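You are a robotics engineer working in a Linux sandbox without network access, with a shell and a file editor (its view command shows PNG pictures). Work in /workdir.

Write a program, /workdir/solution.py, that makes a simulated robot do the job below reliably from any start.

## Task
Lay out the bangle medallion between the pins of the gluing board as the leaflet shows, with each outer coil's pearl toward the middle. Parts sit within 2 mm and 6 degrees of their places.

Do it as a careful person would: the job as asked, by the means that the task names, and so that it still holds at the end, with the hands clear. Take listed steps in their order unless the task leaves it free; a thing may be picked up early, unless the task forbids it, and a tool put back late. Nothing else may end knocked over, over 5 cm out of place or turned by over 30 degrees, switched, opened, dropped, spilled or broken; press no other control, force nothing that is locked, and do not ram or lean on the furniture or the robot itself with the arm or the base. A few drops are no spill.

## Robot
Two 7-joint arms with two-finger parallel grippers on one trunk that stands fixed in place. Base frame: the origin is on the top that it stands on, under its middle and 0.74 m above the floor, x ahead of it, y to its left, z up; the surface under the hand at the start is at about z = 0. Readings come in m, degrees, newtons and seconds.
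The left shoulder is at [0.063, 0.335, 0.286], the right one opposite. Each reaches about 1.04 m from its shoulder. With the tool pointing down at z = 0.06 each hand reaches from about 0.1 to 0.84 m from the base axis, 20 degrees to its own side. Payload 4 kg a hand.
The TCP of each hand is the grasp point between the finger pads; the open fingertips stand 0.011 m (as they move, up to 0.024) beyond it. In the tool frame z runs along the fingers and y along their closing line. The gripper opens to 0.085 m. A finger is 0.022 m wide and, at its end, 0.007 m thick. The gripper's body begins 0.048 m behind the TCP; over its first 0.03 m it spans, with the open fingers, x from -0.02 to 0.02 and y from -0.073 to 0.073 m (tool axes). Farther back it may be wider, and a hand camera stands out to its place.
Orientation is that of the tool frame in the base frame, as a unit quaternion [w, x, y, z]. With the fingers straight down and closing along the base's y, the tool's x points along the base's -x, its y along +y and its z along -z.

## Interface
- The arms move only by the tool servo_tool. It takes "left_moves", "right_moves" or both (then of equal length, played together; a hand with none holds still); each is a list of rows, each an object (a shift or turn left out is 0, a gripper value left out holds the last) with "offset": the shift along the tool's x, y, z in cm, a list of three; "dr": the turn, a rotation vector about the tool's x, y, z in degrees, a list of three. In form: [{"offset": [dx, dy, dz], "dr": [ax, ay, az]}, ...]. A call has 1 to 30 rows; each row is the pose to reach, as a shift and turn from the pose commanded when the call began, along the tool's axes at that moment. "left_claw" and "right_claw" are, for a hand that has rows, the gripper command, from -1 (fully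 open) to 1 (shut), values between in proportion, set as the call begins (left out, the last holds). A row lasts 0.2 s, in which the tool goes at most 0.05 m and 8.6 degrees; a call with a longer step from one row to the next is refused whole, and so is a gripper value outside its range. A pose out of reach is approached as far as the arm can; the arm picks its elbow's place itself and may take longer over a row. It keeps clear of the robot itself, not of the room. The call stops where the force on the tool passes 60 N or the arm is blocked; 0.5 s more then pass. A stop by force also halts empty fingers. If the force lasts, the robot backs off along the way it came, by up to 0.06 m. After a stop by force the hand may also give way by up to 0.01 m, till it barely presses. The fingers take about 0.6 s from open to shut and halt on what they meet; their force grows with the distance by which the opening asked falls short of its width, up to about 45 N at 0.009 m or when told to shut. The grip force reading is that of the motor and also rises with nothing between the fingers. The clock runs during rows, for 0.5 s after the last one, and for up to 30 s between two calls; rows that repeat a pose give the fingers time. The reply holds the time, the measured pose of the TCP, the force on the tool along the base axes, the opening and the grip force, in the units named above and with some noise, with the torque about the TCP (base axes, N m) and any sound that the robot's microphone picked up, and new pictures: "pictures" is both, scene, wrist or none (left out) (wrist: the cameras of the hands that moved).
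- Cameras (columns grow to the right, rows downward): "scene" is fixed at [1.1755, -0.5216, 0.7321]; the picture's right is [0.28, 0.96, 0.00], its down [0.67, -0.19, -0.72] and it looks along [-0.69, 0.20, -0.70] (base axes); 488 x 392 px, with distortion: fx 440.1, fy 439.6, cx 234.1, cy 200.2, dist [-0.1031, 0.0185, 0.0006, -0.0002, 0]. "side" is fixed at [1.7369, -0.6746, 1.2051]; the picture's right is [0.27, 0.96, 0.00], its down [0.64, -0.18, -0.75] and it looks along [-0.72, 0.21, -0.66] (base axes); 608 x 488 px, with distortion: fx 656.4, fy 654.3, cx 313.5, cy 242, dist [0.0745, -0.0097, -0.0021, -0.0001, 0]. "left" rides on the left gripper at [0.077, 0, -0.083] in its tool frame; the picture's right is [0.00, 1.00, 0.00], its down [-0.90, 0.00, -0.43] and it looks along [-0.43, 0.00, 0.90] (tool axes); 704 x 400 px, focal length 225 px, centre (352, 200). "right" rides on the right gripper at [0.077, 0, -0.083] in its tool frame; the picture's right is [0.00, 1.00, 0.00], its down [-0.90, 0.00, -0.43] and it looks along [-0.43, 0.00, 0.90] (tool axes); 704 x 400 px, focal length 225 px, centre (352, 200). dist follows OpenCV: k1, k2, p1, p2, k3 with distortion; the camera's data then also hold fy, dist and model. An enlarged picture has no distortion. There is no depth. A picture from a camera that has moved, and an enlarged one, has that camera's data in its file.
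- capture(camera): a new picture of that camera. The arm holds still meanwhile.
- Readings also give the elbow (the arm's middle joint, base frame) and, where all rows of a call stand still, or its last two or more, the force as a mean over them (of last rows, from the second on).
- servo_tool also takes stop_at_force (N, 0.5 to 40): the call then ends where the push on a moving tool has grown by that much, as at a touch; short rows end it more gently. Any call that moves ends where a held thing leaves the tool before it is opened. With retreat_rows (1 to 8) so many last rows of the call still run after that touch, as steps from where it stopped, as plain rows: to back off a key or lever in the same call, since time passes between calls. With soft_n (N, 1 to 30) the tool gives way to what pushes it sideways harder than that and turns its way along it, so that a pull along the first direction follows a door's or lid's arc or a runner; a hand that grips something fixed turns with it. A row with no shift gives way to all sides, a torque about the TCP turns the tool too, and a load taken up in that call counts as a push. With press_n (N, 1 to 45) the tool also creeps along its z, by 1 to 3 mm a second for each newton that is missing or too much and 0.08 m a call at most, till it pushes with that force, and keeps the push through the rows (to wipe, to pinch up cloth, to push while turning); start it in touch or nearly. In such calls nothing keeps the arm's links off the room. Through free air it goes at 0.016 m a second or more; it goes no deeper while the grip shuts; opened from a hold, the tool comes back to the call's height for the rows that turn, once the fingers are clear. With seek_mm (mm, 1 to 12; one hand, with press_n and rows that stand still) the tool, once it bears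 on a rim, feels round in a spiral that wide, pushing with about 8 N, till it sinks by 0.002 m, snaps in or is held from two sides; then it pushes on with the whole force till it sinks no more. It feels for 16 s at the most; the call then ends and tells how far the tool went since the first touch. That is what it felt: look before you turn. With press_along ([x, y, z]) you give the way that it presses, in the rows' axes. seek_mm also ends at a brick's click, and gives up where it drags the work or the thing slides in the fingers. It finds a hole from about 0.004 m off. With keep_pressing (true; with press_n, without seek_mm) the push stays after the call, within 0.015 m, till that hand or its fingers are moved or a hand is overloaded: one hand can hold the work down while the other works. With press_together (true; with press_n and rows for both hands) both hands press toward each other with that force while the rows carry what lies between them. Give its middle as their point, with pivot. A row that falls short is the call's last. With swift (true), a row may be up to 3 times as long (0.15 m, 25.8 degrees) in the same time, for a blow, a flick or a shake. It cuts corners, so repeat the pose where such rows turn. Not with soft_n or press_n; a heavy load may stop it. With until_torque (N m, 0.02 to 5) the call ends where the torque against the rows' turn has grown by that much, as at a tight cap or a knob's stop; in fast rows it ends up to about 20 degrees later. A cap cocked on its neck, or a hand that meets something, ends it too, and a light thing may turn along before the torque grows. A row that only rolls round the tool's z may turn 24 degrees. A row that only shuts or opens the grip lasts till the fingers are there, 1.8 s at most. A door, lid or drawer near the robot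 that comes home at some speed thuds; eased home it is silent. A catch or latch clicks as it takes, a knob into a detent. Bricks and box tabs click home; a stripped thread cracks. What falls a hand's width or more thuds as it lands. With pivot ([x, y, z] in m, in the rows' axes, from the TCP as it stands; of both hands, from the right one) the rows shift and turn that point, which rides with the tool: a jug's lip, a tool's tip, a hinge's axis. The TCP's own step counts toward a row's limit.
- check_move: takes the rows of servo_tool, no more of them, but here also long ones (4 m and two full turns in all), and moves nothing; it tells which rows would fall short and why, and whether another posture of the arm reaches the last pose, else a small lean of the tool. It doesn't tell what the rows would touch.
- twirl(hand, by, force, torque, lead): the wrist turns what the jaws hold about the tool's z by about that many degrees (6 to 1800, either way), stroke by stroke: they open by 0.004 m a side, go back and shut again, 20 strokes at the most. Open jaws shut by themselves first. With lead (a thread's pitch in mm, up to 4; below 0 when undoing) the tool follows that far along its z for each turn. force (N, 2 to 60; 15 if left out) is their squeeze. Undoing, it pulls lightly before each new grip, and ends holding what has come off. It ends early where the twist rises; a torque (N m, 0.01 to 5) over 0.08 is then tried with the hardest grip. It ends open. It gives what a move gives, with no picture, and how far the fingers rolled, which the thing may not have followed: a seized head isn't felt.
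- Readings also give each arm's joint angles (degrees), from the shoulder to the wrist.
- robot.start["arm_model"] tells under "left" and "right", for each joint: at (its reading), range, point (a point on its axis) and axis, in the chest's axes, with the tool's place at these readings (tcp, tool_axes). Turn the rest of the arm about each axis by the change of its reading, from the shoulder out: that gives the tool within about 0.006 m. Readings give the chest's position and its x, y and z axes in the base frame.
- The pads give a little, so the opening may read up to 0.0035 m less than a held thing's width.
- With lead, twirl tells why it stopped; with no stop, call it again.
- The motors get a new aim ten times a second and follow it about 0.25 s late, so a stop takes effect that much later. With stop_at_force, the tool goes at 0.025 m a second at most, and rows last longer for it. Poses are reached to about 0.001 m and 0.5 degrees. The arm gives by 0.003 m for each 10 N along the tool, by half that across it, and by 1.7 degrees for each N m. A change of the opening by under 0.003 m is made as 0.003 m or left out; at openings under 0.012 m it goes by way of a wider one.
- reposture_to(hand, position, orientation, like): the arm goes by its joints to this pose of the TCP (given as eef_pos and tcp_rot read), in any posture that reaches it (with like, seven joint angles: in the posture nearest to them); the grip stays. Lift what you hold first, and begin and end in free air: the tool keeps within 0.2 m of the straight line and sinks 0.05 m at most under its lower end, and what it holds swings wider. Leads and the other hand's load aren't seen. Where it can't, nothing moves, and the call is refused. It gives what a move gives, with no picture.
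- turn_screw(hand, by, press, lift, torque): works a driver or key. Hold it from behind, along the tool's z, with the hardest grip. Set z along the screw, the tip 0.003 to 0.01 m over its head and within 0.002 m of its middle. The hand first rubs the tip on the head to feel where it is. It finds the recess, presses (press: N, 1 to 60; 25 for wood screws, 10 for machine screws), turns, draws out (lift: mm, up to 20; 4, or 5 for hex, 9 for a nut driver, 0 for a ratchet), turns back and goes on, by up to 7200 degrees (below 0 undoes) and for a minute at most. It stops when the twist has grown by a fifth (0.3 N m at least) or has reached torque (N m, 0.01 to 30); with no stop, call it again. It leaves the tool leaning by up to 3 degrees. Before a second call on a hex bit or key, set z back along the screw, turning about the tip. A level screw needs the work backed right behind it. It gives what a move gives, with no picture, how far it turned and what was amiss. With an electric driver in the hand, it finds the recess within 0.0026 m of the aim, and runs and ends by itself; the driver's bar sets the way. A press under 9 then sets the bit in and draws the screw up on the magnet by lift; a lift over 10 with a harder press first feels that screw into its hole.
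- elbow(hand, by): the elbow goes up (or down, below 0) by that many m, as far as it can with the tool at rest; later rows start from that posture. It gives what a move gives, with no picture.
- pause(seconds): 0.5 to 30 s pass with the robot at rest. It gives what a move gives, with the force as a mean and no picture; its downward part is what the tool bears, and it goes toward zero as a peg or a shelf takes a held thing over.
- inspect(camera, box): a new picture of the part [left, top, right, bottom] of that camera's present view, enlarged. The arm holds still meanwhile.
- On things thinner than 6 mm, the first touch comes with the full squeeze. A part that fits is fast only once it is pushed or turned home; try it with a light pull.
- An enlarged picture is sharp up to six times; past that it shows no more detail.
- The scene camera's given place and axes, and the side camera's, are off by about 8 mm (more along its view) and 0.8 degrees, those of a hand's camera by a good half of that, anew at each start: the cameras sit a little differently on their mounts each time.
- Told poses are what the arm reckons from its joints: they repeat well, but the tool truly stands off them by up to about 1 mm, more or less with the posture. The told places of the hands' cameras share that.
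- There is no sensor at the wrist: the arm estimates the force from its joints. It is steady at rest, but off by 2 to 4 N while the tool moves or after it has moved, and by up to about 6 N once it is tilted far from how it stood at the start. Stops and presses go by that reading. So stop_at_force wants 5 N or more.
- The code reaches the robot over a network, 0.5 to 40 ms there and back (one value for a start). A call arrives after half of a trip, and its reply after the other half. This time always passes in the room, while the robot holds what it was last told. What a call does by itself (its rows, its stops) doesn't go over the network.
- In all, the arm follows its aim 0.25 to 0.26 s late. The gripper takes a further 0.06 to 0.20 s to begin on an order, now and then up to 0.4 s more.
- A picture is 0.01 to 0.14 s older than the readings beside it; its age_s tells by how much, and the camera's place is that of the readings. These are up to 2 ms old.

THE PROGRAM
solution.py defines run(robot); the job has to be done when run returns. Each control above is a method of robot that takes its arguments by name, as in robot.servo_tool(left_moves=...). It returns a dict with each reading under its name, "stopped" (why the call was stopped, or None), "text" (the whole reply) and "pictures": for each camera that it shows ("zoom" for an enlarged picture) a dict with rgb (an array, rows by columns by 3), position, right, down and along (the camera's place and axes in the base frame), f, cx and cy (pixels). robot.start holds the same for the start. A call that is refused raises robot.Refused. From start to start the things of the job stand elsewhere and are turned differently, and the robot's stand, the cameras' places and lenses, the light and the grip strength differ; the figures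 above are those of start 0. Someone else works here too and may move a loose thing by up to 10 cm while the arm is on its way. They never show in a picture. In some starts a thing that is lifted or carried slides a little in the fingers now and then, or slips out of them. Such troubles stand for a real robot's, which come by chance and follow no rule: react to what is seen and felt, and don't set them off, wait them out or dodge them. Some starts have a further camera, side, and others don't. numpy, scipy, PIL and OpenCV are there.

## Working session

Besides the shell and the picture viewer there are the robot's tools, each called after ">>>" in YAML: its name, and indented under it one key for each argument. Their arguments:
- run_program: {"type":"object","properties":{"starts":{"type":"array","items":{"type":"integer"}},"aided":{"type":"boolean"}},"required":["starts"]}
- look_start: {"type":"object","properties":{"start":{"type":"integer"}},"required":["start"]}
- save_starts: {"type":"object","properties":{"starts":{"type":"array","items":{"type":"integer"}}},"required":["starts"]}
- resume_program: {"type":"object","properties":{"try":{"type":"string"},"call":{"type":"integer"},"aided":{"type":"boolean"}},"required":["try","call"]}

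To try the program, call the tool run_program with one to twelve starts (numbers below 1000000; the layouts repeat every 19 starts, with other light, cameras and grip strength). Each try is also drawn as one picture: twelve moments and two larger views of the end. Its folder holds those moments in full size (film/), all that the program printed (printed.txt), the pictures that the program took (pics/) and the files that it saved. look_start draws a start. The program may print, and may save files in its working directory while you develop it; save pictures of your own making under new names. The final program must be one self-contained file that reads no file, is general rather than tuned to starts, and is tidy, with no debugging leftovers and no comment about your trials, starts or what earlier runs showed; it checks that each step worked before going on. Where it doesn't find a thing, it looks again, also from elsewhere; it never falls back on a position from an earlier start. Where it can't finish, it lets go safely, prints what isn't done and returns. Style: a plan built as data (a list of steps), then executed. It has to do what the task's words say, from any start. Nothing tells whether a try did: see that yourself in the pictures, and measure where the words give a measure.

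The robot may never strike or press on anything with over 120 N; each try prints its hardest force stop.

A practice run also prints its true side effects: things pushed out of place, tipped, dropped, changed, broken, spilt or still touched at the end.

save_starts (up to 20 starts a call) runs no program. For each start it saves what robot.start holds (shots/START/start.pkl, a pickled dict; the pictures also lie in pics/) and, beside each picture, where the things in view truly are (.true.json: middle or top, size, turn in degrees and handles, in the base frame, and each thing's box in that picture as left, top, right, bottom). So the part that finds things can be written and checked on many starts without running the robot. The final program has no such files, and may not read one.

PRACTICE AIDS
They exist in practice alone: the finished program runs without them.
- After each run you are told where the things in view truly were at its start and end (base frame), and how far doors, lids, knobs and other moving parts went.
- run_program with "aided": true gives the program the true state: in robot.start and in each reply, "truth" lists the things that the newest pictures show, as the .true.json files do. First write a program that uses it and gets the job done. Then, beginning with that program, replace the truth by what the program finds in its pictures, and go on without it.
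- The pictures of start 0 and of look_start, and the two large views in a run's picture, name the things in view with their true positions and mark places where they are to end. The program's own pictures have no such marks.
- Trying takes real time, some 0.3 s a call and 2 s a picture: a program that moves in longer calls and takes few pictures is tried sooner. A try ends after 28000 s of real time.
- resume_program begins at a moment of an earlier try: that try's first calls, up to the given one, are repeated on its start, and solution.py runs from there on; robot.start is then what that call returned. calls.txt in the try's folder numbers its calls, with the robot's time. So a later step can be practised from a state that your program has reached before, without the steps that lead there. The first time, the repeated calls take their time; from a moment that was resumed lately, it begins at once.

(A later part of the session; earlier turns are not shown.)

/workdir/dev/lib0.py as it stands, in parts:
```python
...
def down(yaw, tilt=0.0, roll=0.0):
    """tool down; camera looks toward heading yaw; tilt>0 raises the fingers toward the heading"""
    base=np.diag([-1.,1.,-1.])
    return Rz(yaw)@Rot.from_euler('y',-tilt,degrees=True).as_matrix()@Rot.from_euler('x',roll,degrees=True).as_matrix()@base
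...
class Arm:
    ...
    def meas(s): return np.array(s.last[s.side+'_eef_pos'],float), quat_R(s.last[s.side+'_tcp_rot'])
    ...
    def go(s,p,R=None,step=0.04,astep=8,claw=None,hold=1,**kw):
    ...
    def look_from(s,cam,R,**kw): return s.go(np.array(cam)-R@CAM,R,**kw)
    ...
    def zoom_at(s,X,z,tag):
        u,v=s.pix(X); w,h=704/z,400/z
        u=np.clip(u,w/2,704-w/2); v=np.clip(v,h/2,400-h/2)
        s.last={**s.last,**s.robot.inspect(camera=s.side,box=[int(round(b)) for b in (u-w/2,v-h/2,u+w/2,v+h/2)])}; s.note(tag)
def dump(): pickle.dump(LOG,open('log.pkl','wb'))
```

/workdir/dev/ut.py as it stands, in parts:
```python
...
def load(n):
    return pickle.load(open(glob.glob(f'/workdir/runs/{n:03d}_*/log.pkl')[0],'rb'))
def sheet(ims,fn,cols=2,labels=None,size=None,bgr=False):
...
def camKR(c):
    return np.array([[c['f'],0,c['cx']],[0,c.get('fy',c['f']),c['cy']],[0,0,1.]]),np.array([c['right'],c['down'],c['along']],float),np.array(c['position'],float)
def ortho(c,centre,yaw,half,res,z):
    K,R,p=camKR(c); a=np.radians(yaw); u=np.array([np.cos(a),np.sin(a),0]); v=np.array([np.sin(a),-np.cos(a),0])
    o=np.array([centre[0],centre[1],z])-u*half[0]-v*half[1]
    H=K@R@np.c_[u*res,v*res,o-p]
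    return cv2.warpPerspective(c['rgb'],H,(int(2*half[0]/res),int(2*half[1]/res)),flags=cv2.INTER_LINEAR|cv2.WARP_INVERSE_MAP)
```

View /workdir/dev/a.png

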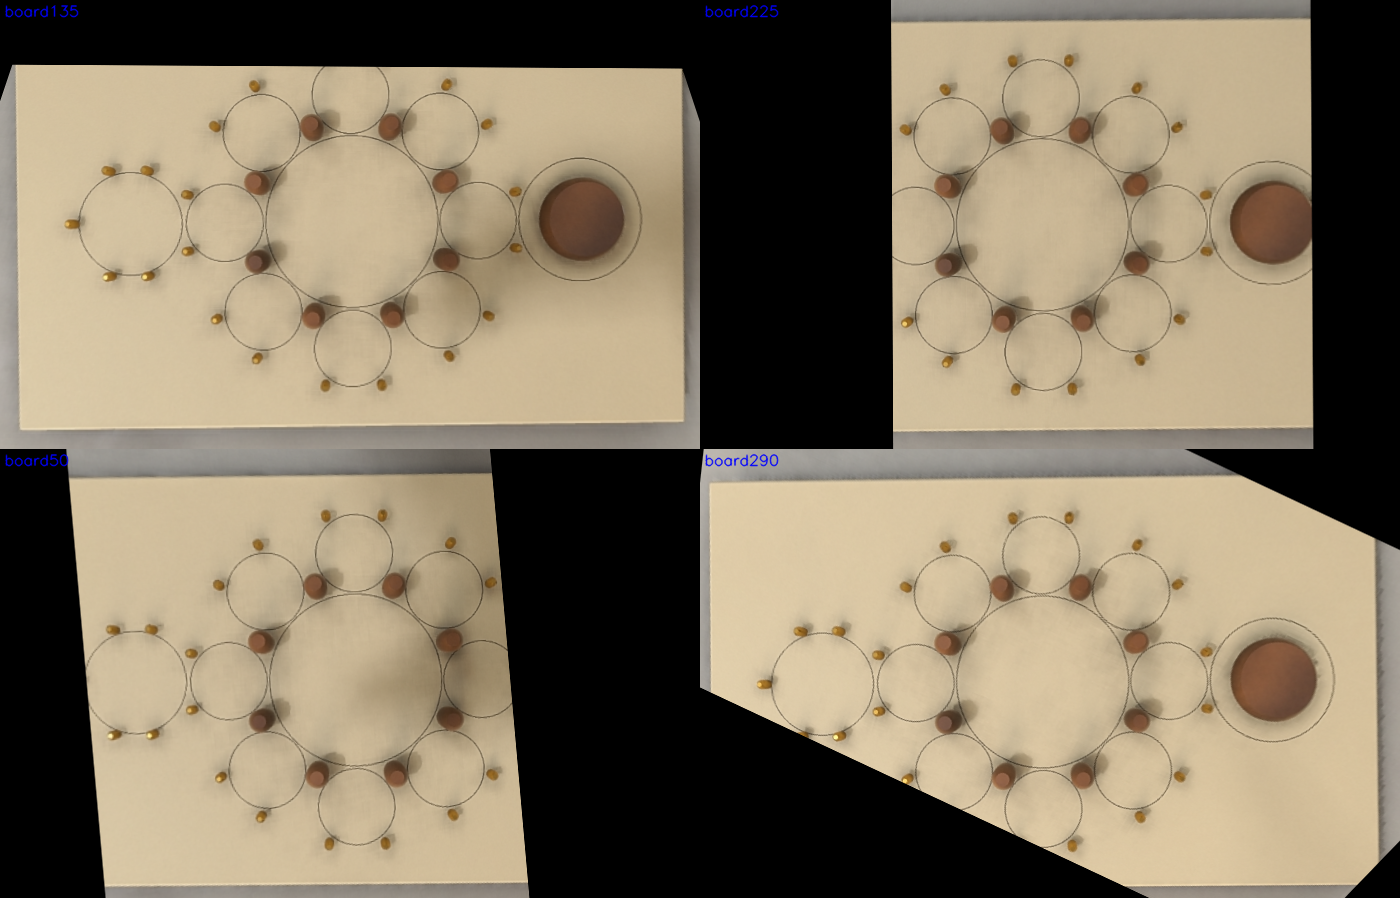

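```bash
cd /workdir/dev; cat > ba0.py <<'E'
from ut import *
from scipy.spatial.transform import Rotation as Rot
from scipy.optimize import least_squares
from scipy import ndimage as ndi
np.set_printoptions(precision=3,suppress=True,linewidth=160)
L=load(6)
L=[l for l in L if not l['tag'].startswith(('fing','det'))]
P=[l['pictures']['zoom'] for l in L]
def model(m):
    r0,rc,dc,rr,dr,rp,dp=m
    C=[(0,0,r0,90)]+[(dc*np.cos(a),dc*np.sin(a),rc,40) for a in np.arange(8)*np.pi/4]+[(dr,0,rr,60),(-dp,0,rp,50)]
    X=[];T=[]
    for x,y,r,n in C:
        a=np.arange(n)*2*np.pi/n
        X.append(np.c_[x+r*np.cos(a),y+r*np.sin(a),0*a]);T.append(np.c_[-np.sin(a),np.cos(a),0*a])
    return np.vstack(X),np.vstack(T)
m0=np.array([33.5,15,49.6,24,89,20,86.5])*1e-3
def proj(K,R,c,X):
    v=(X-c)@R.T; return v[:,:2]/v[:,2:]*K[0,0]+K[:2,2]
def fixed(R,c,h): return Rot.from_rotvec(h[3:]).as_matrix().T@R, c+R.T@h[:3]
def toW(b,X): return X@Rot.from_euler('z',b[3]).as_matrix().T+b[:3]
def ridge(g,p,n,w):
    s=np.arange(-w-4,w+4.01,0.5)
    q=p[:,None]+s[None,:,None]*n[:,None]
    prof=ndi.map_coordinates(g,[q[...,1],q[...,0]],order=1,cval=np.nan)
    r=np.minimum(prof[:,:-10],prof[:,10:])-prof[:,5:-5]
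    r2=(prof[:,:-10]+prof[:,10:])/2-prof[:,5:-5]
    r=np.nan_to_num(r);r2=np.nan_to_num(r2); ss=s[5:-5]
    k=np.clip(np.argmax(r*(1-0.3*np.abs(ss)/w),1),1,len(ss)-2); i=np.arange(len(p))
    a,b,c=r2[i,k-1],r2[i,k],r2[i,k+1]
    d=np.clip(0.5*(a-c)/np.minimum(a-2*b+c,-1e-6),-1,1)
    return p+(ss[k]+0.5*d)[:,None]*n, r[i,k]>0.06
G=[cv2.GaussianBlur(np.log(p['rgb'].astype(np.float32).mean(2)+10),(0,0),0.7) for p in P]
cams=[camKR(p) for p in P]
b=np.array([0.4967,-0.4508,0.018,np.radians(225)]);h=np.zeros(6);m=m0.copy()
def obs(b,h,m,w,dv=None):
    X,T=model(m);O=[]
    for j,(g,(K,R,c)) in enumerate(zip(G,cams)):
        R,c=fixed(R,c,h)
        if dv is not None: R,c=fixed(R,c,dv[j])
        p=proj(K,R,c,toW(b,X));t=proj(K,R,c,toW(b,X+1e-4*T))-p;t/=np.linalg.norm(t,axis=1)[:,None];n=np.c_[t[:,1],-t[:,0]]
        q,ok=ridge(g,p,n,w);O.append((np.where(ok)[0],q[ok],n[ok]))
    return O
def res(b,h,m,O,dv=None):
    X=toW(b,model(m)[0]);out=[]
    for j,((i,q,n),(K,R,c)) in enumerate(zip(O,cams)):
        R,c=fixed(R,c,h)
        if dv is not None: R,c=fixed(R,c,dv[j])
        out.append(((proj(K,R,c,X[i])-q)*n).sum(1))
    return out
for w in (14,10,6,4):
    O=obs(b,h,m,w)
    s=least_squares(lambda x:np.concatenate(res(x[:4],x[4:],m,O)),np.r_[b,h],loss='cauchy',f_scale=w/4,x_scale=1e-3)
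    b,h=s.x[:4],s.x[4:];print(w,b[:3]*1e3,np.degrees(b[3]),h[:3]*1e3,np.degrees(h[3:]),np.median(abs(s.fun)),len(s.fun))
dv=np.zeros((len(P),6))
for w in (4,3,2):
    O=obs(b,h,m,w,dv)
    f=lambda x:np.r_[np.concatenate(res(x[:4],x[4:10],x[10:17],O,x[17:].reshape(-1,6))),(x[17:].reshape(-1,6)/[4e-4,4e-4,4e-4,1e-3,1e-3,1e-3]).ravel()*0.2]
    s=least_squares(f,np.r_[b,h,m,dv.ravel()],loss='soft_l1',f_scale=0.3,x_scale=1e-3,max_nfev=15)
    b,h,m,dv=s.x[:4],s.x[4:10],s.x[10:17],s.x[17:].reshape(-1,6)
    print(w,b[:3]*1e3,np.degrees(b[3]),h[:3]*1e3,np.degrees(h[3:]),m*1e3,np.median(abs(s.fun)),len(s.fun))
for l,d,(K,R,c) in zip(L,dv,cams):
    R1,c1=fixed(R,c,h);R2,c2=fixed(R1,c1,d)
    Xc=R2@(b[:3]-c2); e=c1+R1.T@Xc-b[:3]
    print(l['tag'],'board seen off by',e*1e3,np.degrees(R.T@d[3:]))
pickle.dump((b,h,m,dv,[l['tag'] for l in L]),open('ba0.pkl','wb'))
E
time python3 ba0.py
```

```text
14 [ 496.815 -449.702   17.533] 225.01558827789813 [-3.134 -1.056  5.935] [-0.168  0.213  0.721] 1.0258194664004885 5676
10 [ 496.847 -449.652   17.672] 224.99551693736456 [-3.261 -1.03   6.196] [-0.156  0.218  0.748] 0.7377788997068538 5713
6 [ 496.829 -449.668   17.584] 224.9739628543595 [-3.337 -1.019  6.263] [-0.153  0.232  0.769] 0.7000947502061108 5689
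4 [ 496.816 -449.675   17.502] 224.9602490288073 [-3.354 -1.013  6.319] [-0.149  0.232  0.777] 0.6693104867232116 5643
4 [ 496.698 -449.524   17.987] 224.84119462051646 [-2.956 -0.904  6.697] [-0.129  0.106  0.845] [33.387 14.904 49.124 23.896 88.957 19.896 85.634] 0.17773556949483993 5727
3 [ 496.695 -449.563   18.004] 224.87189710686684 [-2.959 -0.914  6.701] [-0.132  0.116  0.818] [33.38  14.901 49.117 23.892 88.949 19.884 85.616] 0.1657616955857997 5677
2 [ 496.702 -449.562   18.023] 224.87687805214122 [-2.96  -0.933  6.699] [-0.139  0.117  0.813] [33.372 14.896 49.11  23.889 88.939 19.883 85.609] 0.15989370360865562 5583
board50 board seen off by [-0.058 -0.055 -0.03 ] [-0.019  0.039 -0.018]
boardlow50 board seen off by [ 0.174  0.218 -0.339] [0.016 0.017 0.001]
board135 board seen off by [ 0.032 -0.079 -0.037] [-0.005  0.031 -0.001]
boardlow135 board seen off by [-0.006 -0.114 -0.089] [ 0.01   0.137 -0.001]
board225 board seen off by [ 0.047 -0.384 -0.158] [0.107 0.007 0.034]
boardlow225 board seen off by [ 0.037 -0.112 -0.133] [0.062 0.055 0.006]
board290 board seen off by [ 0.157 -0.013  0.038] [0.038 0.086 0.019]
boardlow290 board seen off by [ 0.496 -0.231  0.26 ] [0.059 0.167 0.02 ]
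tilt225_-25_0 board seen off by [-0.122 -0.12   0.204] [ 0.017  0.051 -0.038]
tilt180_20_0 board seen off by [ 0.116 -0.133 -0.119] [-0.021  0.018  0.025]
tilt135_0_25 board seen off by [ 0.141  0.214 -0.116] [-0.051  0.076 -0.033]
tilt135_0_-25 board seen off by [ 1.029 -0.332  0.   ] [-0.024  0.031  0.006]
obl135 board seen off by [0.355 0.663 0.   ] [0.017 0.083 0.005]
obl225 board seen off by [ 0.298 -0.289  0.165] [ 0.007  0.007 -0.004]
real	0m4.211s
user	0m7.889s
sys	0m0.086s
```

```bash
cd /workdir/dev; python3 -c "
import json,glob
S={}
for f in glob.glob('../shots/*/pics/*.true.json'):
    for x in json.load(open(f))['things']: S.setdefault(x['name'],set()).add((tuple(x['size']),tuple(x['foot_top_z']),x['tilt']))
for k,v in S.items(): print(k,v)
"
cat > pins.py <<'E'
from ut import *
from scipy.spatial.transform import Rotation as Rot
from scipy.optimize import least_squares
from scipy import ndimage as ndi
np.set_printoptions(precision=2,suppress=True,linewidth=160)
b,h,m,dv,tags=pickle.load(open('ba0.pkl','rb'))
D={l['tag']:l for l in load(6)}
def proj(K,R,c,X):
    v=(X-c)@R.T; return v[...,:2]/v[...,2:]*K[0,0]+K[:2,2]
def fixed(R,c,h): return Rot.from_rotvec(h[3:]).as_matrix().T@R, c+R.T@h[:3]
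def toW(X): return X@Rot.from_euler('z',b[3]).as_matrix().T+b[:3]
V=[]
for t,d in zip(tags,dv):
    p=D[t]['pictures']['zoom'];K,R,c=camKR(p);R,c=fixed(*fixed(R,c,h),d)
    im=p['rgb'].astype(np.float32)+5
    V.append((K,R,c,cv2.GaussianBlur(np.log(im[...,0]/im[...,2]),(0,0),0.7),p['rgb']))
a=np.arange(48)*np.pi/24;circ=np.c_[np.cos(a),np.sin(a),0*a]
def solid(x,y,r,rt,hs,ht): return toW((np.vstack([circ*r,circ*r+[0,0,hs],circ*rt+[0,0,ht]])+[x,y,0])*1e-3)
N=np.c_[np.cos(a[::2]),np.sin(a[::2])]
def rot(x,y,k): c,s=np.cos(k*np.pi/4),np.sin(k*np.pi/4);return c*x-s*y,s*x+c*y
def fit(name,x0,place):
    x=np.array(x0,float)
    for w in (6,4,3,2):
        O=[]
        for vi,(K,R,c,g,_) in enumerate(V):
            for j,(px,py) in enumerate(place(x)):
                p=proj(K,R,c,solid(px,py,*x[2:]));q=p[np.argmax(p@N.T,0)]
                s=np.arange(-w-1,w+1.1,.25);Q=q[:,None]+s[None,:,None]*N[:,None]
                pr=ndi.map_coordinates(g,[Q[...,1],Q[...,0]],order=1,cval=np.nan);d=np.nan_to_num(pr[:,:-8]-pr[:,8:]);k=d.argmax(1)
                ok=d.max(1)>0.1
                if ok.sum()>15:O.append((vi,j,ok,(q*N).sum(1)+s[4:-4][k]))
        def f(x):
            pl=place(x);return np.concatenate([((proj(*V[vi][:3],solid(*pl[j],*x[2:]))@N.T).max(0)-t)[ok] for vi,j,ok,t in O])
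        s=least_squares(f,x,loss='cauchy',f_scale=0.7,max_nfev=20);x=s.x
    print(name,x,np.median(abs(s.fun)),len(s.fun));return x
fit('thick x y r rtop hs ht',[35.4,14.7,4.2,2.4,10,13],lambda x:[rot(x[0],x[1]*s,k) for k in range(0,8,2) for s in (1,-1)])
fit('thin',[63.5,11,1.8,1,4,6],lambda x:[rot(x[0],x[1]*s,k) for k in range(8) for s in (1,-1)])
fit('pom1',[-79,20,1.8,1,4,6],lambda x:[(x[0],x[1]),(x[0],-x[1])])
fit('pom2',[-93.5,20,1.8,1,4,6],lambda x:[(x[0],x[1]),(x[0],-x[1])])
fit('pom3',[-107,0,1.8,1,4,6],lambda x:[(x[0],x[1])])
fit('post',[89,0,16.5,14.5,5,8],lambda x:[(x[0],x[1])])
# fingers: tip corners, seen in the tool frame
ims=[];tt=[]
for t in ['fing-0.7','fing0','fing0.3','fing1']:
    l=D[t];p=l['pictures']['zoom'];K,R,c=camKR(p);R,c=fixed(R,c,h)
    q=l['right_tcp_rot'];Rt=Rot.from_quat([*q[1:],q[0]]).as_matrix();w=l['right_opening']
    tip=0.011+0.05715*(np.sqrt(1-(np.sin(np.radians(-5.3))+w/2/.05715)**2)-np.cos(np.radians(40.6)))
    im=cv2.resize(p['rgb'],None,fx=2,fy=2,interpolation=cv2.INTER_CUBIC)
    for s in (1,-1):
        for X in [(x,s*(w/2+y),tip-z) for x in (.011,-.011) for y in (0,.007) for z in (0,.0375)]:
            u=proj(K,R,c,np.array(l['right_eef_pos'])+Rt@X)*2+.5;cv2.circle(im,tuple(np.round(u).astype(int)),2,(255,0,0),-1)
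    ims.append(im[200:700,250:1160]);tt.append(f'{t} {w} {tip:.4f}')
sheet(ims,'a.png',2,tt)
E
python3 pins.py
```

```text
pink centre piece {((0.067, 0.067, 0.011), (0.0, 0.011), 0)}
pearl coil {((0.03, 0.029, 0.01), (0.0, 0.01), 0)}
thin bangle {((0.067, 0.067, 0.003), (0.016, 0.019), 0)}
loose pearl {((0.009, 0.009, 0.009), (0.012, 0.021), 0)}
hanging ring {((0.048, 0.047, 0.007), (0.0, 0.007), 0)}
tight pompom {((0.04, 0.038, 0.034), (0.0, 0.034), 0)}
medallion leaflet {((0.42, 0.193, 0.265), (0.0, 0.265), 0)}
gluing board {((0.16, 0.26, 0.031), (0.0, 0.031), 0)}
pearl stand {((0.028, 0.028, 0.013), (0.0, 0.013), 0)}
bangle rest {((0.05, 0.28, 0.016), (0.0, 0.016), 0)}
thick x y r rtop hs ht [35.57 14.73  4.14  2.59  9.31 12.78] 0.25191380210918624 2506
thin [63.03 10.83  1.58  0.98  4.08  5.53] 0.2502659972760739 4282
pom1 [-78.25  20.16   1.6    0.96   4.35   4.8 ] 0.2552607399167073 404
pom2 [-92.96  20.18   1.59  -0.05   3.98   4.8 ] 0.26187501255728574 261
pom3 [-107.04    0.05    1.6     1.45    3.15    3.19] 0.35211565898817554 96
post [88.93  0.01 15.91 14.35  2.04  5.5 ] 0.2289287797925681 163
```

View /workdir/dev/a.png

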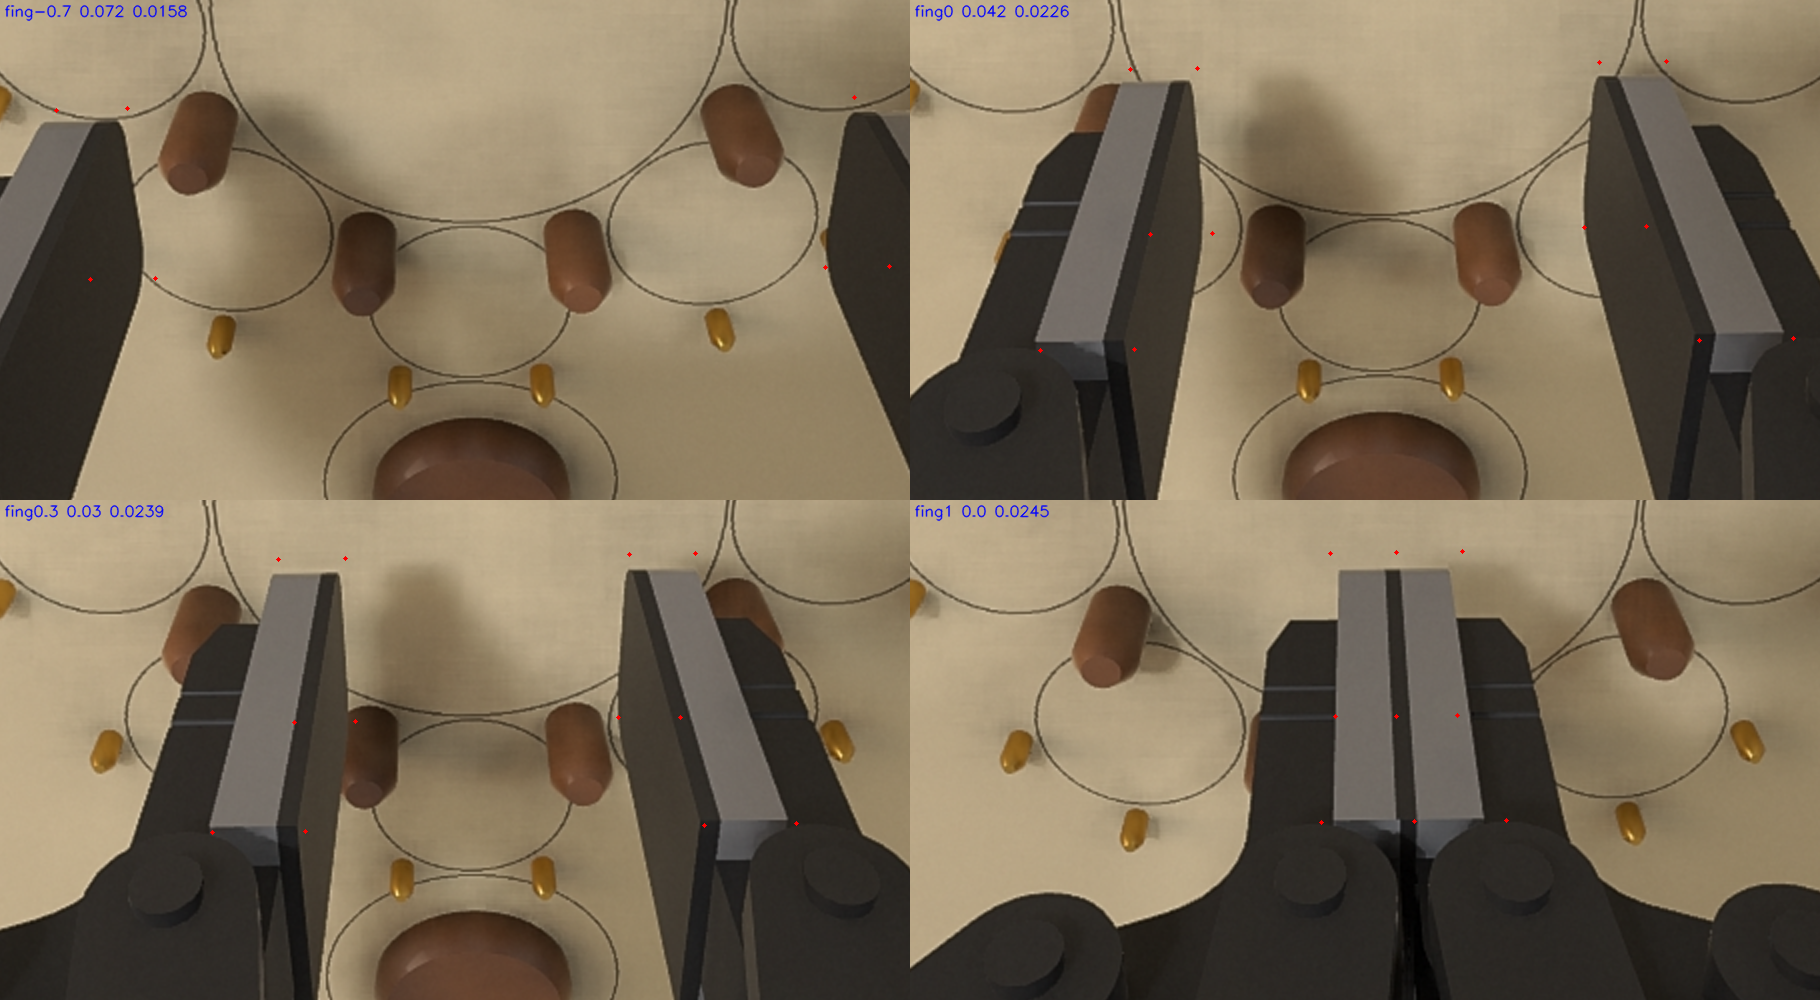

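```bash
cd /workdir
cat dev/lib0.py > solution.py; cat >> solution.py <<'E'
def run(robot):
    l=Arm(robot,'left'); l.go([0.27,0.13,0.33])
    a=Arm(robot,'right')
    a.go([0.50,-0.45,0.30],down(50))
    a.go([0.50,-0.45,0.20],down(160))
    T=dict(c154=[0.658,-0.469,0.005],cm130=[0.626,-0.521,0.005],c78=[0.564,-0.565,0.005],cm53=[0.626,-0.338,0.005],pink=[0.471,-0.198,0.006],pearl=[0.468,-0.291,0.017],ring=[0.387,-0.317,0.004],bangle=[0.347,-0.234,0.018],pom=[0.304,-0.405,0.017])
    for k,X in T.items():
        X=np.array(X); R=down(180)
        z=3 if k in('pink','bangle') else 4 if k in('ring','pom') else 6
        a.look_from([X[0],X[1],0.155],R,hold=2); a.zoom_at(X,z,k+'_top')
        a.go([X[0],X[1],0.072],R,hold=2); a.zoom_at(X,z,k+'_obl')
    a.go([0.5,-0.45,0.09],down(180),hold=2)
    def raw(d,hold=1,n=1):
        p0,R0=a.meas(); o=R0.T@np.array(d)/10
        a.last=robot.servo_tool(right_moves=[{"offset":(o*k/n).tolist()} for k in range(1,n+1)]+[{"offset":o.tolist()}]*hold)
        print('raw',d,np.round((a.meas()[0]-p0)*1e3,1),np.round((a.meas()[0]-[0.5,-0.45,0.09])*1e3,1),a.last['time'])
    for i in range(3): raw([0,0,0])
    for i in range(8): raw([0.2,0,0])
    for i in range(8): raw([-0.2,0,0])
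    for i in range(4): raw([0,0.5,0])
    for i in range(4): raw([0,-0.5,0])
    for i in range(3): raw([0,0,-10],n=4); raw([0,0,10],n=4)
    for i in range(3): raw([0,0,-10],n=4,hold=6); raw([0,0,10],n=4,hold=6)
    dump()
E
```

```text
(no output)
```

>>> run_program:
  starts: [1]

```text
start 1: the program ran to its end; ended at 88 s after 79 calls; force stops 0; side effects: none; picture: runs/007_start1/film.png
truly, at the start (base frame, m): pink centre piece middle [0.471, -0.198, 0.006], turned -44.0 degrees; pearl coil middle [0.626, -0.338, 0.005], turned -53.0 degrees; pearl coil middle [0.658, -0.469, 0.005], turned 154.0 degrees; pearl coil middle [0.626, -0.521, 0.005], turned -130.0 degrees; pearl coil middle [0.735, -0.457, 0.005], turned -51.0 degrees; pearl coil middle [0.564, -0.565, 0.005], turned 78.0 degrees; pearl coil middle [0.624, -0.606, 0.005], turned -108.0 degrees; pearl coil middle [0.518, -0.627, 0.005], turned 147.0 degrees; pearl coil middle [0.682, -0.566, 0.005], turned 64.0 degrees; thin bangle middle [0.347, -0.234, 0.018], turned 138.0 degrees; thin bangle middle [0.281, -0.306, 0.018], turned 138.0 degrees; thin bangle middle [0.215, -0.379, 0.018], turned 138.0 degrees; hanging ring middle [0.387, -0.317, 0.004], turned 105.0 degrees; tight pompom middle [0.304, -0.405, 0.017], turned -93.0 degrees; medallion leaflet middle [0.223, -0.666, 0.133], turned 137.0 degrees; gluing board middle [0.497, -0.451, 0.016], turned 135.0 degrees
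truly, at the end (base frame, m): pink centre piece middle [0.471, -0.198, 0.006], turned -44.0 degrees; pearl coil middle [0.626, -0.338, 0.005], turned -53.0 degrees; pearl coil middle [0.658, -0.469, 0.005], turned 154.0 degrees; pearl coil middle [0.626, -0.521, 0.005], turned -130.0 degrees; pearl coil middle [0.735, -0.457, 0.005], turned -51.0 degrees; pearl coil middle [0.564, -0.565, 0.005], turned 78.0 degrees; pearl coil middle [0.624, -0.606, 0.005], turned -108.0 degrees; pearl coil middle [0.518, -0.627, 0.005], turned 147.0 degrees; pearl coil middle [0.682, -0.566, 0.005], turned 64.0 degrees; thin bangle middle [0.347, -0.234, 0.018], turned 138.0 degrees; thin bangle middle [0.281, -0.306, 0.018], turned 138.0 degrees; thin bangle middle [0.215, -0.379, 0.018], turned 138.0 degrees; loose pearl middle [0.468, -0.291, 0.017], turned 144.0 degrees; hanging ring middle [0.387, -0.317, 0.004], turned 105.0 degrees; tight pompom middle [0.304, -0.405, 0.017], turned -93.0 degrees; gluing board middle [0.497, -0.451, 0.016], turned 135.0 degrees
 err [ 0.   0.9 -0.3] [ 0.   0.1 -0.1] q [ 11  25  -9 131   9  24 -28] F [-1.0, 0.2, 0.3] op 0.0853 0.0  0.4
go [ 0.227 -0.405  0.072] err [53.1 73.6  0.1] [0.  0.  0.5] q [-27  23 -33 145  38  20 -40] F [0.6, 1.4, 0.8] op 0.0853 0.1  0.6
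go [ 0.304 -0.405  0.072] err [-1.5 -0.8 -0.3] [ 0.   0.  -0.1] q [-44  26 -35 139  37  24 -22] F [-0.3, 1.9, -0.8] op 0.0853 0.1  0.4
go [ 0.5  -0.45  0.09] err [0.4 0.3 1. ] [ 0.   0.  -0.1] q [-40  41 -38 101  33  49 -14] F [-0.2, 0.7, 1.1] op 0.0853 0.1  0.6
raw [0, 0, 0] [-0.2  0.   0.2] [0.2 0.3 1.2] 39.8
raw [0, 0, 0] [ 0.   0.  -0.1] [0.2 0.3 1.1] 40.8
raw [0, 0, 0] [0. 0. 0.] [0.2 0.3 1.1] 41.7
raw [0.2, 0, 0] [ 0.9 -0.5 -0.2] [ 1.1 -0.2  0.9] 42.6
raw [0.2, 0, 0] [0.  0.  0.1] [ 1.1 -0.2  1. ] 43.6
raw [0.2, 0, 0] [0. 0. 0.] [ 1.1 -0.2  1. ] 44.5
raw [0.2, 0, 0] [0. 0. 0.] [ 1.1 -0.2  1. ] 45.4
raw [0.2, 0, 0] [0. 0. 0.] [ 1.1 -0.2  1. ] 46.4
raw [0.2, 0, 0] [0.6 0.1 0.1] [ 1.7 -0.1  1.1] 47.3
raw [0.2, 0, 0] [0.1 0.  0.2] [ 1.8 -0.1  1.3] 48.2
raw [0.2, 0, 0] [ 0.   0.  -0.1] [ 1.8 -0.1  1.2] 49.1
raw [-0.2, 0, 0] [0. 0. 0.] [ 1.8 -0.1  1.2] 50.1
raw [-0.2, 0, 0] [0. 0. 0.] [ 1.8 -0.1  1.2] 51.0
raw [-0.2, 0, 0] [0. 0. 0.] [ 1.8 -0.1  1.2] 51.9
raw [-0.2, 0, 0] [0. 0. 0.] [ 1.8 -0.1  1.2] 52.9
raw [-0.2, 0, 0] [-0.1  0.   0. ] [ 1.7 -0.1  1.2] 53.8
raw [-0.2, 0, 0] [-1.   0.4  0.1] [0.7 0.3 1.3] 54.7
raw [-0.2, 0, 0] [0. 0. 0.] [0.7 0.3 1.3] 55.6
raw [-0.2, 0, 0] [0. 0. 0.] [0.7 0.3 1.3] 56.6
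raw [0, 0.5, 0] [0.1 0.  0. ] [0.8 0.3 1.3] 57.5
raw [0, 0.5, 0] [-0.1  0.   0. ] [0.7 0.3 1.3] 58.4
raw [0, 0.5, 0] [ 0.1  1.5 -0.1] [0.8 1.8 1.2] 59.4
raw [0, 0.5, 0] [-0.1  0.1 -0.3] [0.7 1.9 0.9] 60.3
raw [0, -0.5, 0] [ 0.1 -0.1  0.1] [0.8 1.8 1. ] 61.2
raw [0, -0.5, 0] [0. 0. 0.] [0.8 1.8 1. ] 62.2
raw [0, -0.5, 0] [-0.6 -0.9 -0.3] [0.2 0.9 0.7] 63.1
raw [0, -0.5, 0] [0. 0. 0.] [0.2 0.9 0.7] 64.0
raw [0, 0, -10] [ 0.1 -0.8 -9.3] [ 0.3  0.1 -8.6] 65.5
raw [0, 0, 10] [0.1 0.3 9.7] [0.4 0.4 1.1] 67.1
raw [0, 0, -10] [  0.4  -0.3 -10.1] [ 0.8  0.1 -9. ] 68.6
raw [0, 0, 10] [-0.4  0.1 10.2] [0.4 0.2 1.2] 70.1
raw [0, 0, -10] [ 0.5 -0.2 -9.8] [ 0.9  0.  -8.6] 71.7
raw [0, 0, 10] [-0.2  0.5  9.4] [0.7 0.5 0.8] 73.2
raw [0, 0, -10] [-0.5 -0.7 -9.5] [ 0.2 -0.2 -8.7] 75.7
raw [0, 0, 10] [0.4 0.4 9.7] [0.6 0.2 1. ] 78.3
raw [0, 0, -10] [ 0.4  0.  -9.5] [ 1.   0.2 -8.5] 80.8
raw [0, 0, 10] [-0.3  0.5  9.8] [0.7 0.7 1.3] 83.3
raw [0, 0, -10] [ -0.3  -0.3 -10. ] [ 0.4  0.4 -8.7] 85.8
raw [0, 0, 10] [0.1 0.3 9.3] [0.5 0.7 0.6] 88.4
```

```bash
cd /workdir/dev; grep -v raw ../runs/007*/printed.txt | cut -c1-110;  grep raw ../runs/007*/printed.txt | head -12; python3 -c "
from ut import *
L=load(7)
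D={l['tag']:l['pictures']['zoom'] for l in L}
t=list(D)
sheet([D[k]['rgb'][:,100:604] for k in t],'a.png',4,t,size=(454,360))
"
```

```text
go [0.27 0.13 0.33] err [-0.1  0.1  0.1] [-0.1  0.   0.1] q [ 44  -2   0 105   0  78 137] F [0.2, 1.2, -0.4] o
go [ 0.5  -0.45  0.3 ] err [-0.4 -0.2 -0.6] [-0.   0.1  0.1] q [  -6   21   14   82   -5   77 -110] F [-0.7, 0
go [ 0.5  -0.45  0.2 ] err [ 0.8 -0.1  0.2] [-0.1  0.  -0. ] q [-22  26 -10  93   5  61  -9] F [0.7, -0.4, 1.7
go [ 0.581 -0.469  0.072] err [0.2 0.2 0.2] [ 0.1 -0.2 -0.1] q [-22  46 -12  85  11  50   6] F [-1.2, 1.5, 1.1
go [ 0.658 -0.469  0.072] err [-0.8  0.   0. ] [-0.1  0.3 -0.1] q [-18  55 -11  65  11  62   7] F [-0.6, 0.6, 
go [ 0.549 -0.521  0.072] err [ 0.4  0.5 -0.7] [ 0.3 -0.   0. ] q [-29  45 -12  88  11  49  13] F [-0.1, 2.2, 
go [ 0.626 -0.521  0.072] err [0.1 0.1 0.4] [-0.2  0.   0.3] q [-25  52 -13  70  12  59  11] F [-2.2, 0.6, 1.7
go [ 0.487 -0.565  0.072] err [ 0.   0.1 -0.1] [ 0.2 -0.2  0. ] q [-38  41 -13  96  12  44  19] F [0.3, 1.6, -
go [ 0.564 -0.565  0.072] err [ 0.1  0.  -0.4] [-0.3 -0.1 -0.1] q [-32  48 -12  81  12  53  16] F [-1.4, 0.4, 
go [ 0.549 -0.338  0.072] err [0.4 0.2 0.8] [ 0.3 -0.  -0.1] q [ -9  41 -12  96  11  45  -8] F [1.2, 0.3, -0.1
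go [ 0.626 -0.338  0.072] err [-0.2 -0.4 -0.6] [-0.2  0.3 -0.1] q [ -7  49 -11  78  10  55  -7] F [-0.9, 1.7, 
go [ 0.394 -0.198  0.072] err [-0.8 -0.8 -0.8] [ 0.1 -0.3  0.3] q [ 14  29 -10 122  10  29 -31] F [0.1, 0.0, 0
go [ 0.471 -0.198  0.072] err [0.  0.3 0.3] [-0.1  0.2 -0.2] q [ 11  36 -10 107   9  38 -26] F [0.2, 1.1, 0.5]
go [ 0.391 -0.291  0.072] err [ 0.1 -0.7 -0.6] [ 0.   0.  -0.2] q [ -2  28 -11 126  12  28 -18] F [-0.2, 3.2, 
go [ 0.468 -0.291  0.072] err [ 0.5 -0.1  0. ] [-0.  -0.1  0.3] q [ -3  34 -12 112  11  36 -15] F [-1.2, -0.2,
go [ 0.31  -0.317  0.072] err [-0.7  0.9 -0.3] [-0.1 -0.1  0. ] q [ -5  21 -10 140  12  19 -16] F [0.3, 1.0, 1
go [ 0.387 -0.317  0.072] err [ 0.6 -0.1  0.4] [ 0.2  0.2 -0.1] q [ -7  27 -11 126  11  27 -13] F [-2.5, 1.6, 
go [ 0.27  -0.234  0.072] err [-0.5 -0.6 -0.1] [ 0.   0.  -0.1] q [ 18  20  -8 144   9  17 -34] F [0.8, -0.1, 
go [ 0.347 -0.234  0.072] err [ 0.   0.9 -0.3] [ 0.   0.1 -0.1] q [ 11  25  -9 131   9  24 -28] F [-1.0, 0.2, 
go [ 0.227 -0.405  0.072] err [53.1 73.6  0.1] [0.  0.  0.5] q [-27  23 -33 145  38  20 -40] F [0.6, 1.4, 0.8]
go [ 0.304 -0.405  0.072] err [-1.5 -0.8 -0.3] [ 0.   0.  -0.1] q [-44  26 -35 139  37  24 -22] F [-0.3, 1.9, 
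go [ 0.5  -0.45  0.09] err [0.4 0.3 1. ] [ 0.   0.  -0.1] q [-40  41 -38 101  33  49 -14] F [-0.2, 0.7, 1.1] o
raw [0, 0, 0] [-0.2  0.   0.2] [0.2 0.3 1.2] 39.8
raw [0, 0, 0] [ 0.   0.  -0.1] [0.2 0.3 1.1] 40.8
raw [0, 0, 0] [0. 0. 0.] [0.2 0.3 1.1] 41.7
raw [0.2, 0, 0] [ 0.9 -0.5 -0.2] [ 1.1 -0.2  0.9] 42.6
raw [0.2, 0, 0] [0.  0.  0.1] [ 1.1 -0.2  1. ] 43.6
raw [0.2, 0, 0] [0. 0. 0.] [ 1.1 -0.2  1. ] 44.5
raw [0.2, 0, 0] [0. 0. 0.] [ 1.1 -0.2  1. ] 45.4
raw [0.2, 0, 0] [0. 0. 0.] [ 1.1 -0.2  1. ] 46.4
raw [0.2, 0, 0] [0.6 0.1 0.1] [ 1.7 -0.1  1.1] 47.3
raw [0.2, 0, 0] [0.1 0.  0.2] [ 1.8 -0.1  1.3] 48.2
raw [0.2, 0, 0] [ 0.   0.  -0.1] [ 1.8 -0.1  1.2] 49.1
raw [-0.2, 0, 0] [0. 0. 0.] [ 1.8 -0.1  1.2] 50.1
```

View /workdir/dev/a.png

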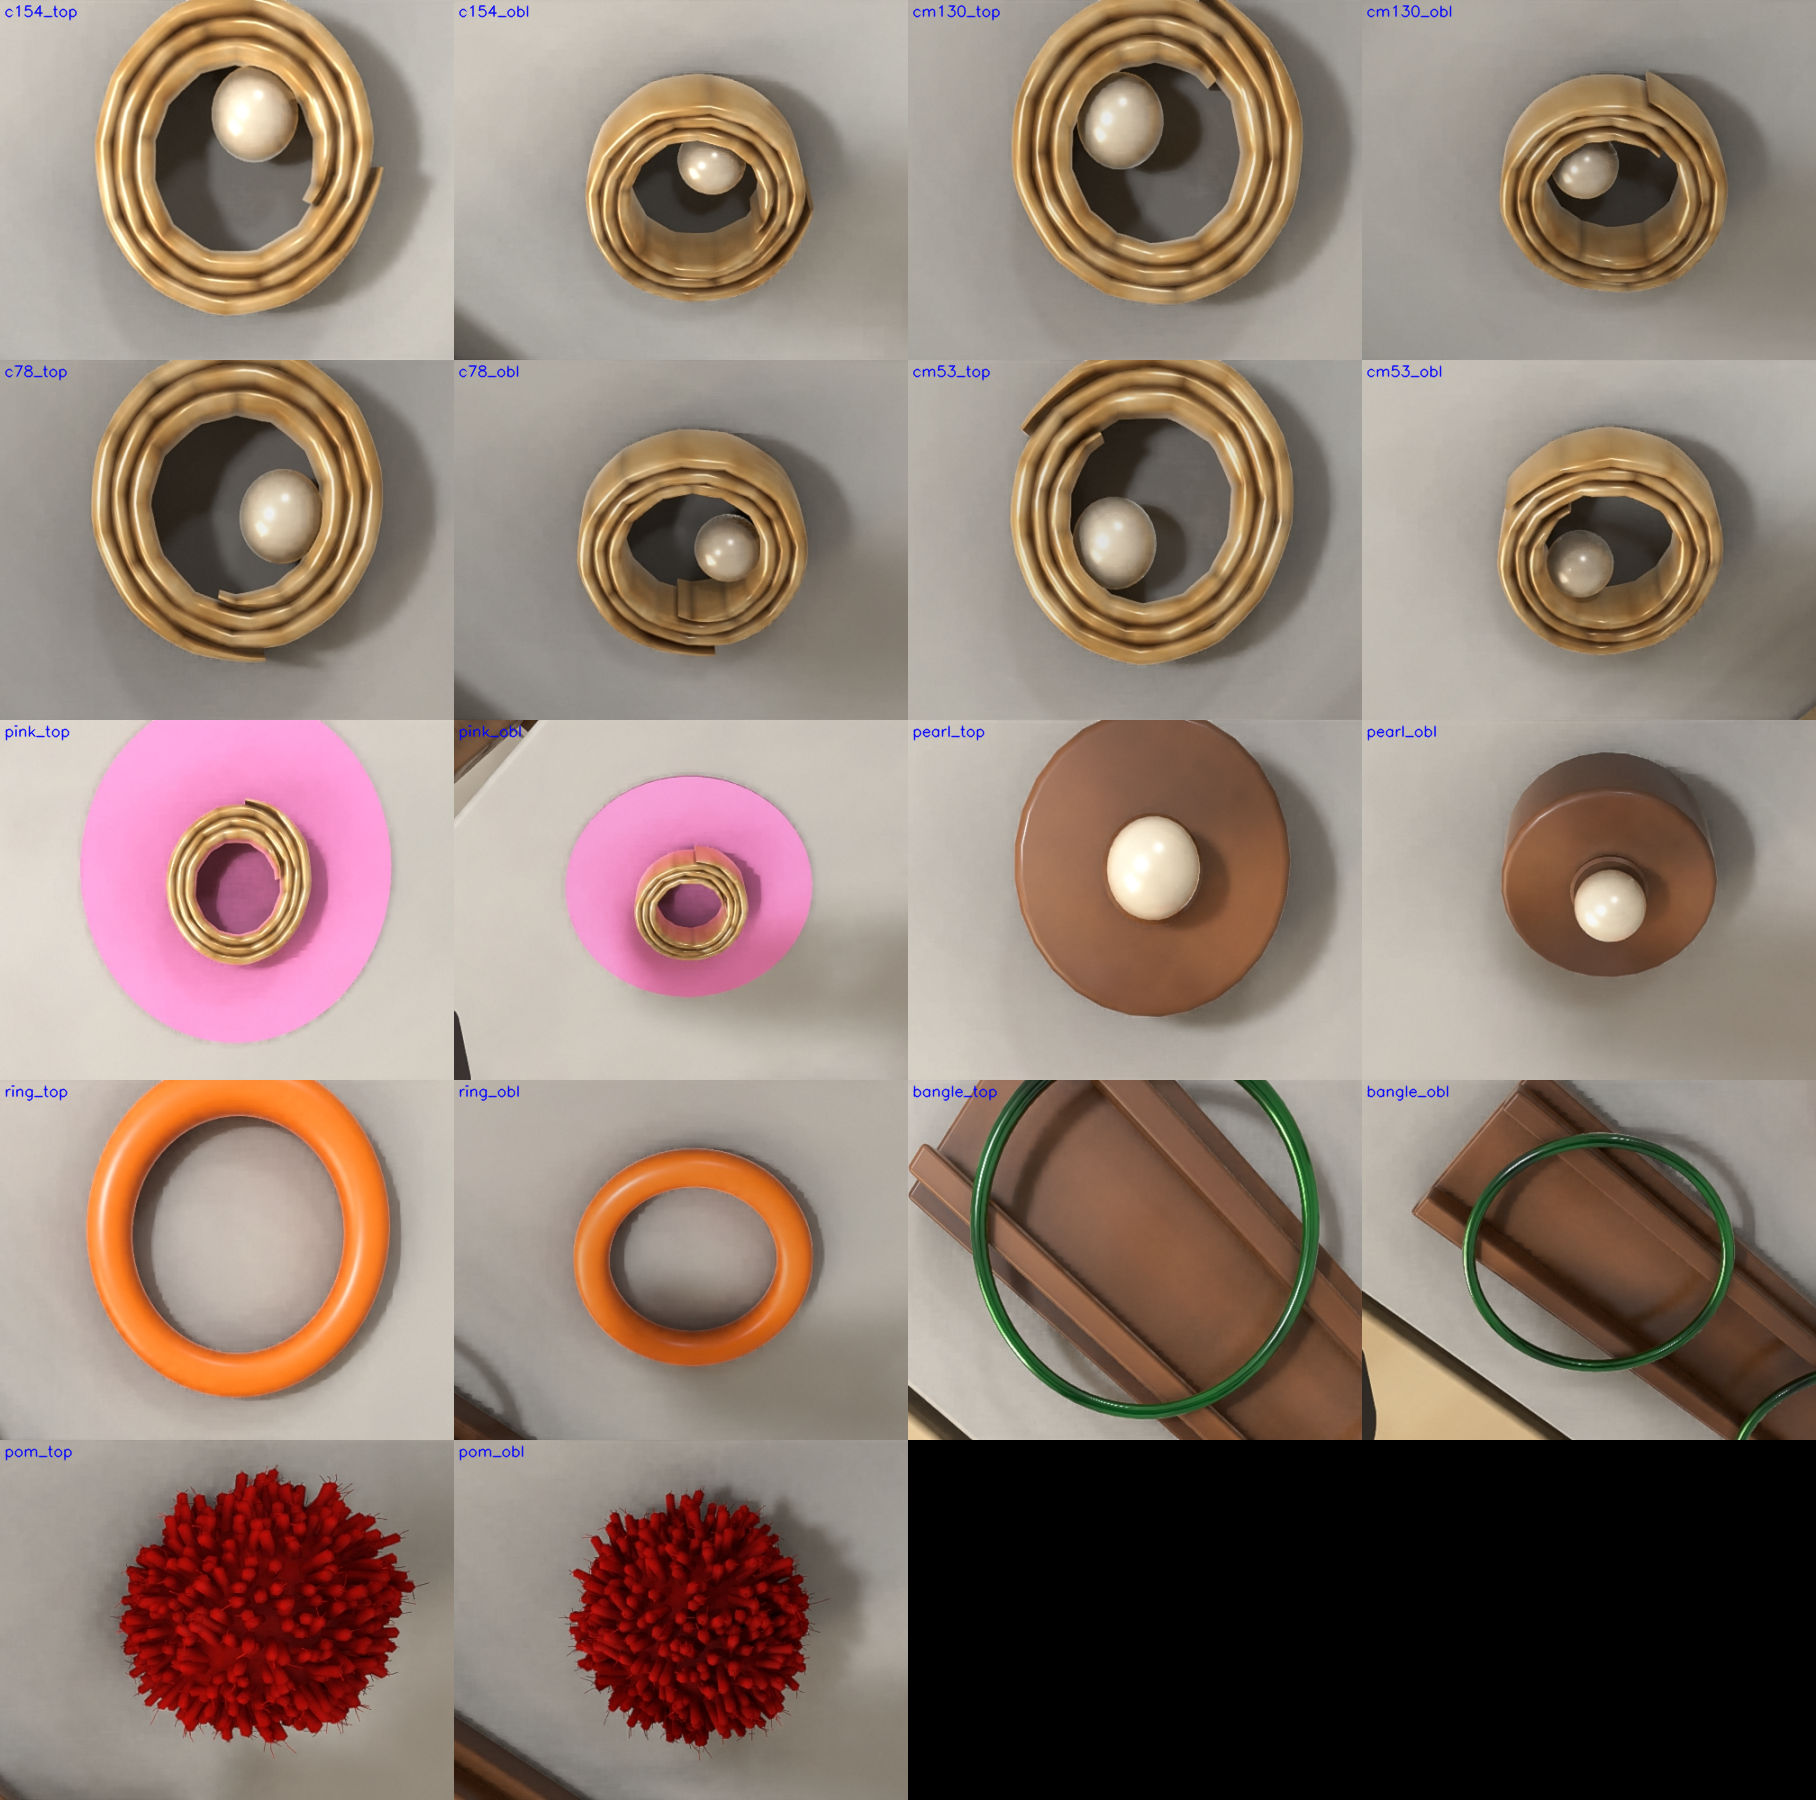

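```bash
cd /workdir/dev; cat >> ut.py <<'E'
from scipy.spatial.transform import Rotation as Rot
H1=np.r_[np.array([-2.96,-0.93,6.70])*1e-3,np.radians([-0.139,0.117,0.813])]
def corr(p,h=H1):
    K,R,c=camKR(p);R2=Rot.from_rotvec(h[3:]).as_matrix().T@R
    return {**p,'position':c+R.T@h[:3],'right':R2[0],'down':R2[1],'along':R2[2]}
np.set_printoptions(precision=2,suppress=True,linewidth=160)
E
cat > sp.py <<'E'
from ut import *
D={l['tag']:corr(l['pictures']['zoom']) for l in load(7)}
T=dict(c154=([0.658,-0.469],154),cm130=([0.626,-0.521],-130),c78=([0.564,-0.565],78),cm53=([0.626,-0.338],-53))
ims=[];tt=[]
for v in('_top','_obl'):
  for k,(c,y) in T.items():
    ims.append(ortho(D[k+v],c,y,(0.019,0.019),0.00008,0.0098));tt.append(k+v)
for v in('_top','_obl'): ims.append(ortho(D['pink'+v],[0.471,-0.198],-44,(0.019,0.019),0.00008,0.0108));tt.append('pink')
for v in('_top','_obl'): ims.append(ortho(D['pearl'+v],[0.468,-0.291],0,(0.019,0.019),0.00008,0.0165));tt.append('pearl')
sheet(ims,'a.png',4,tt)
E
python3 sp.py
```

```text
(no output)
```

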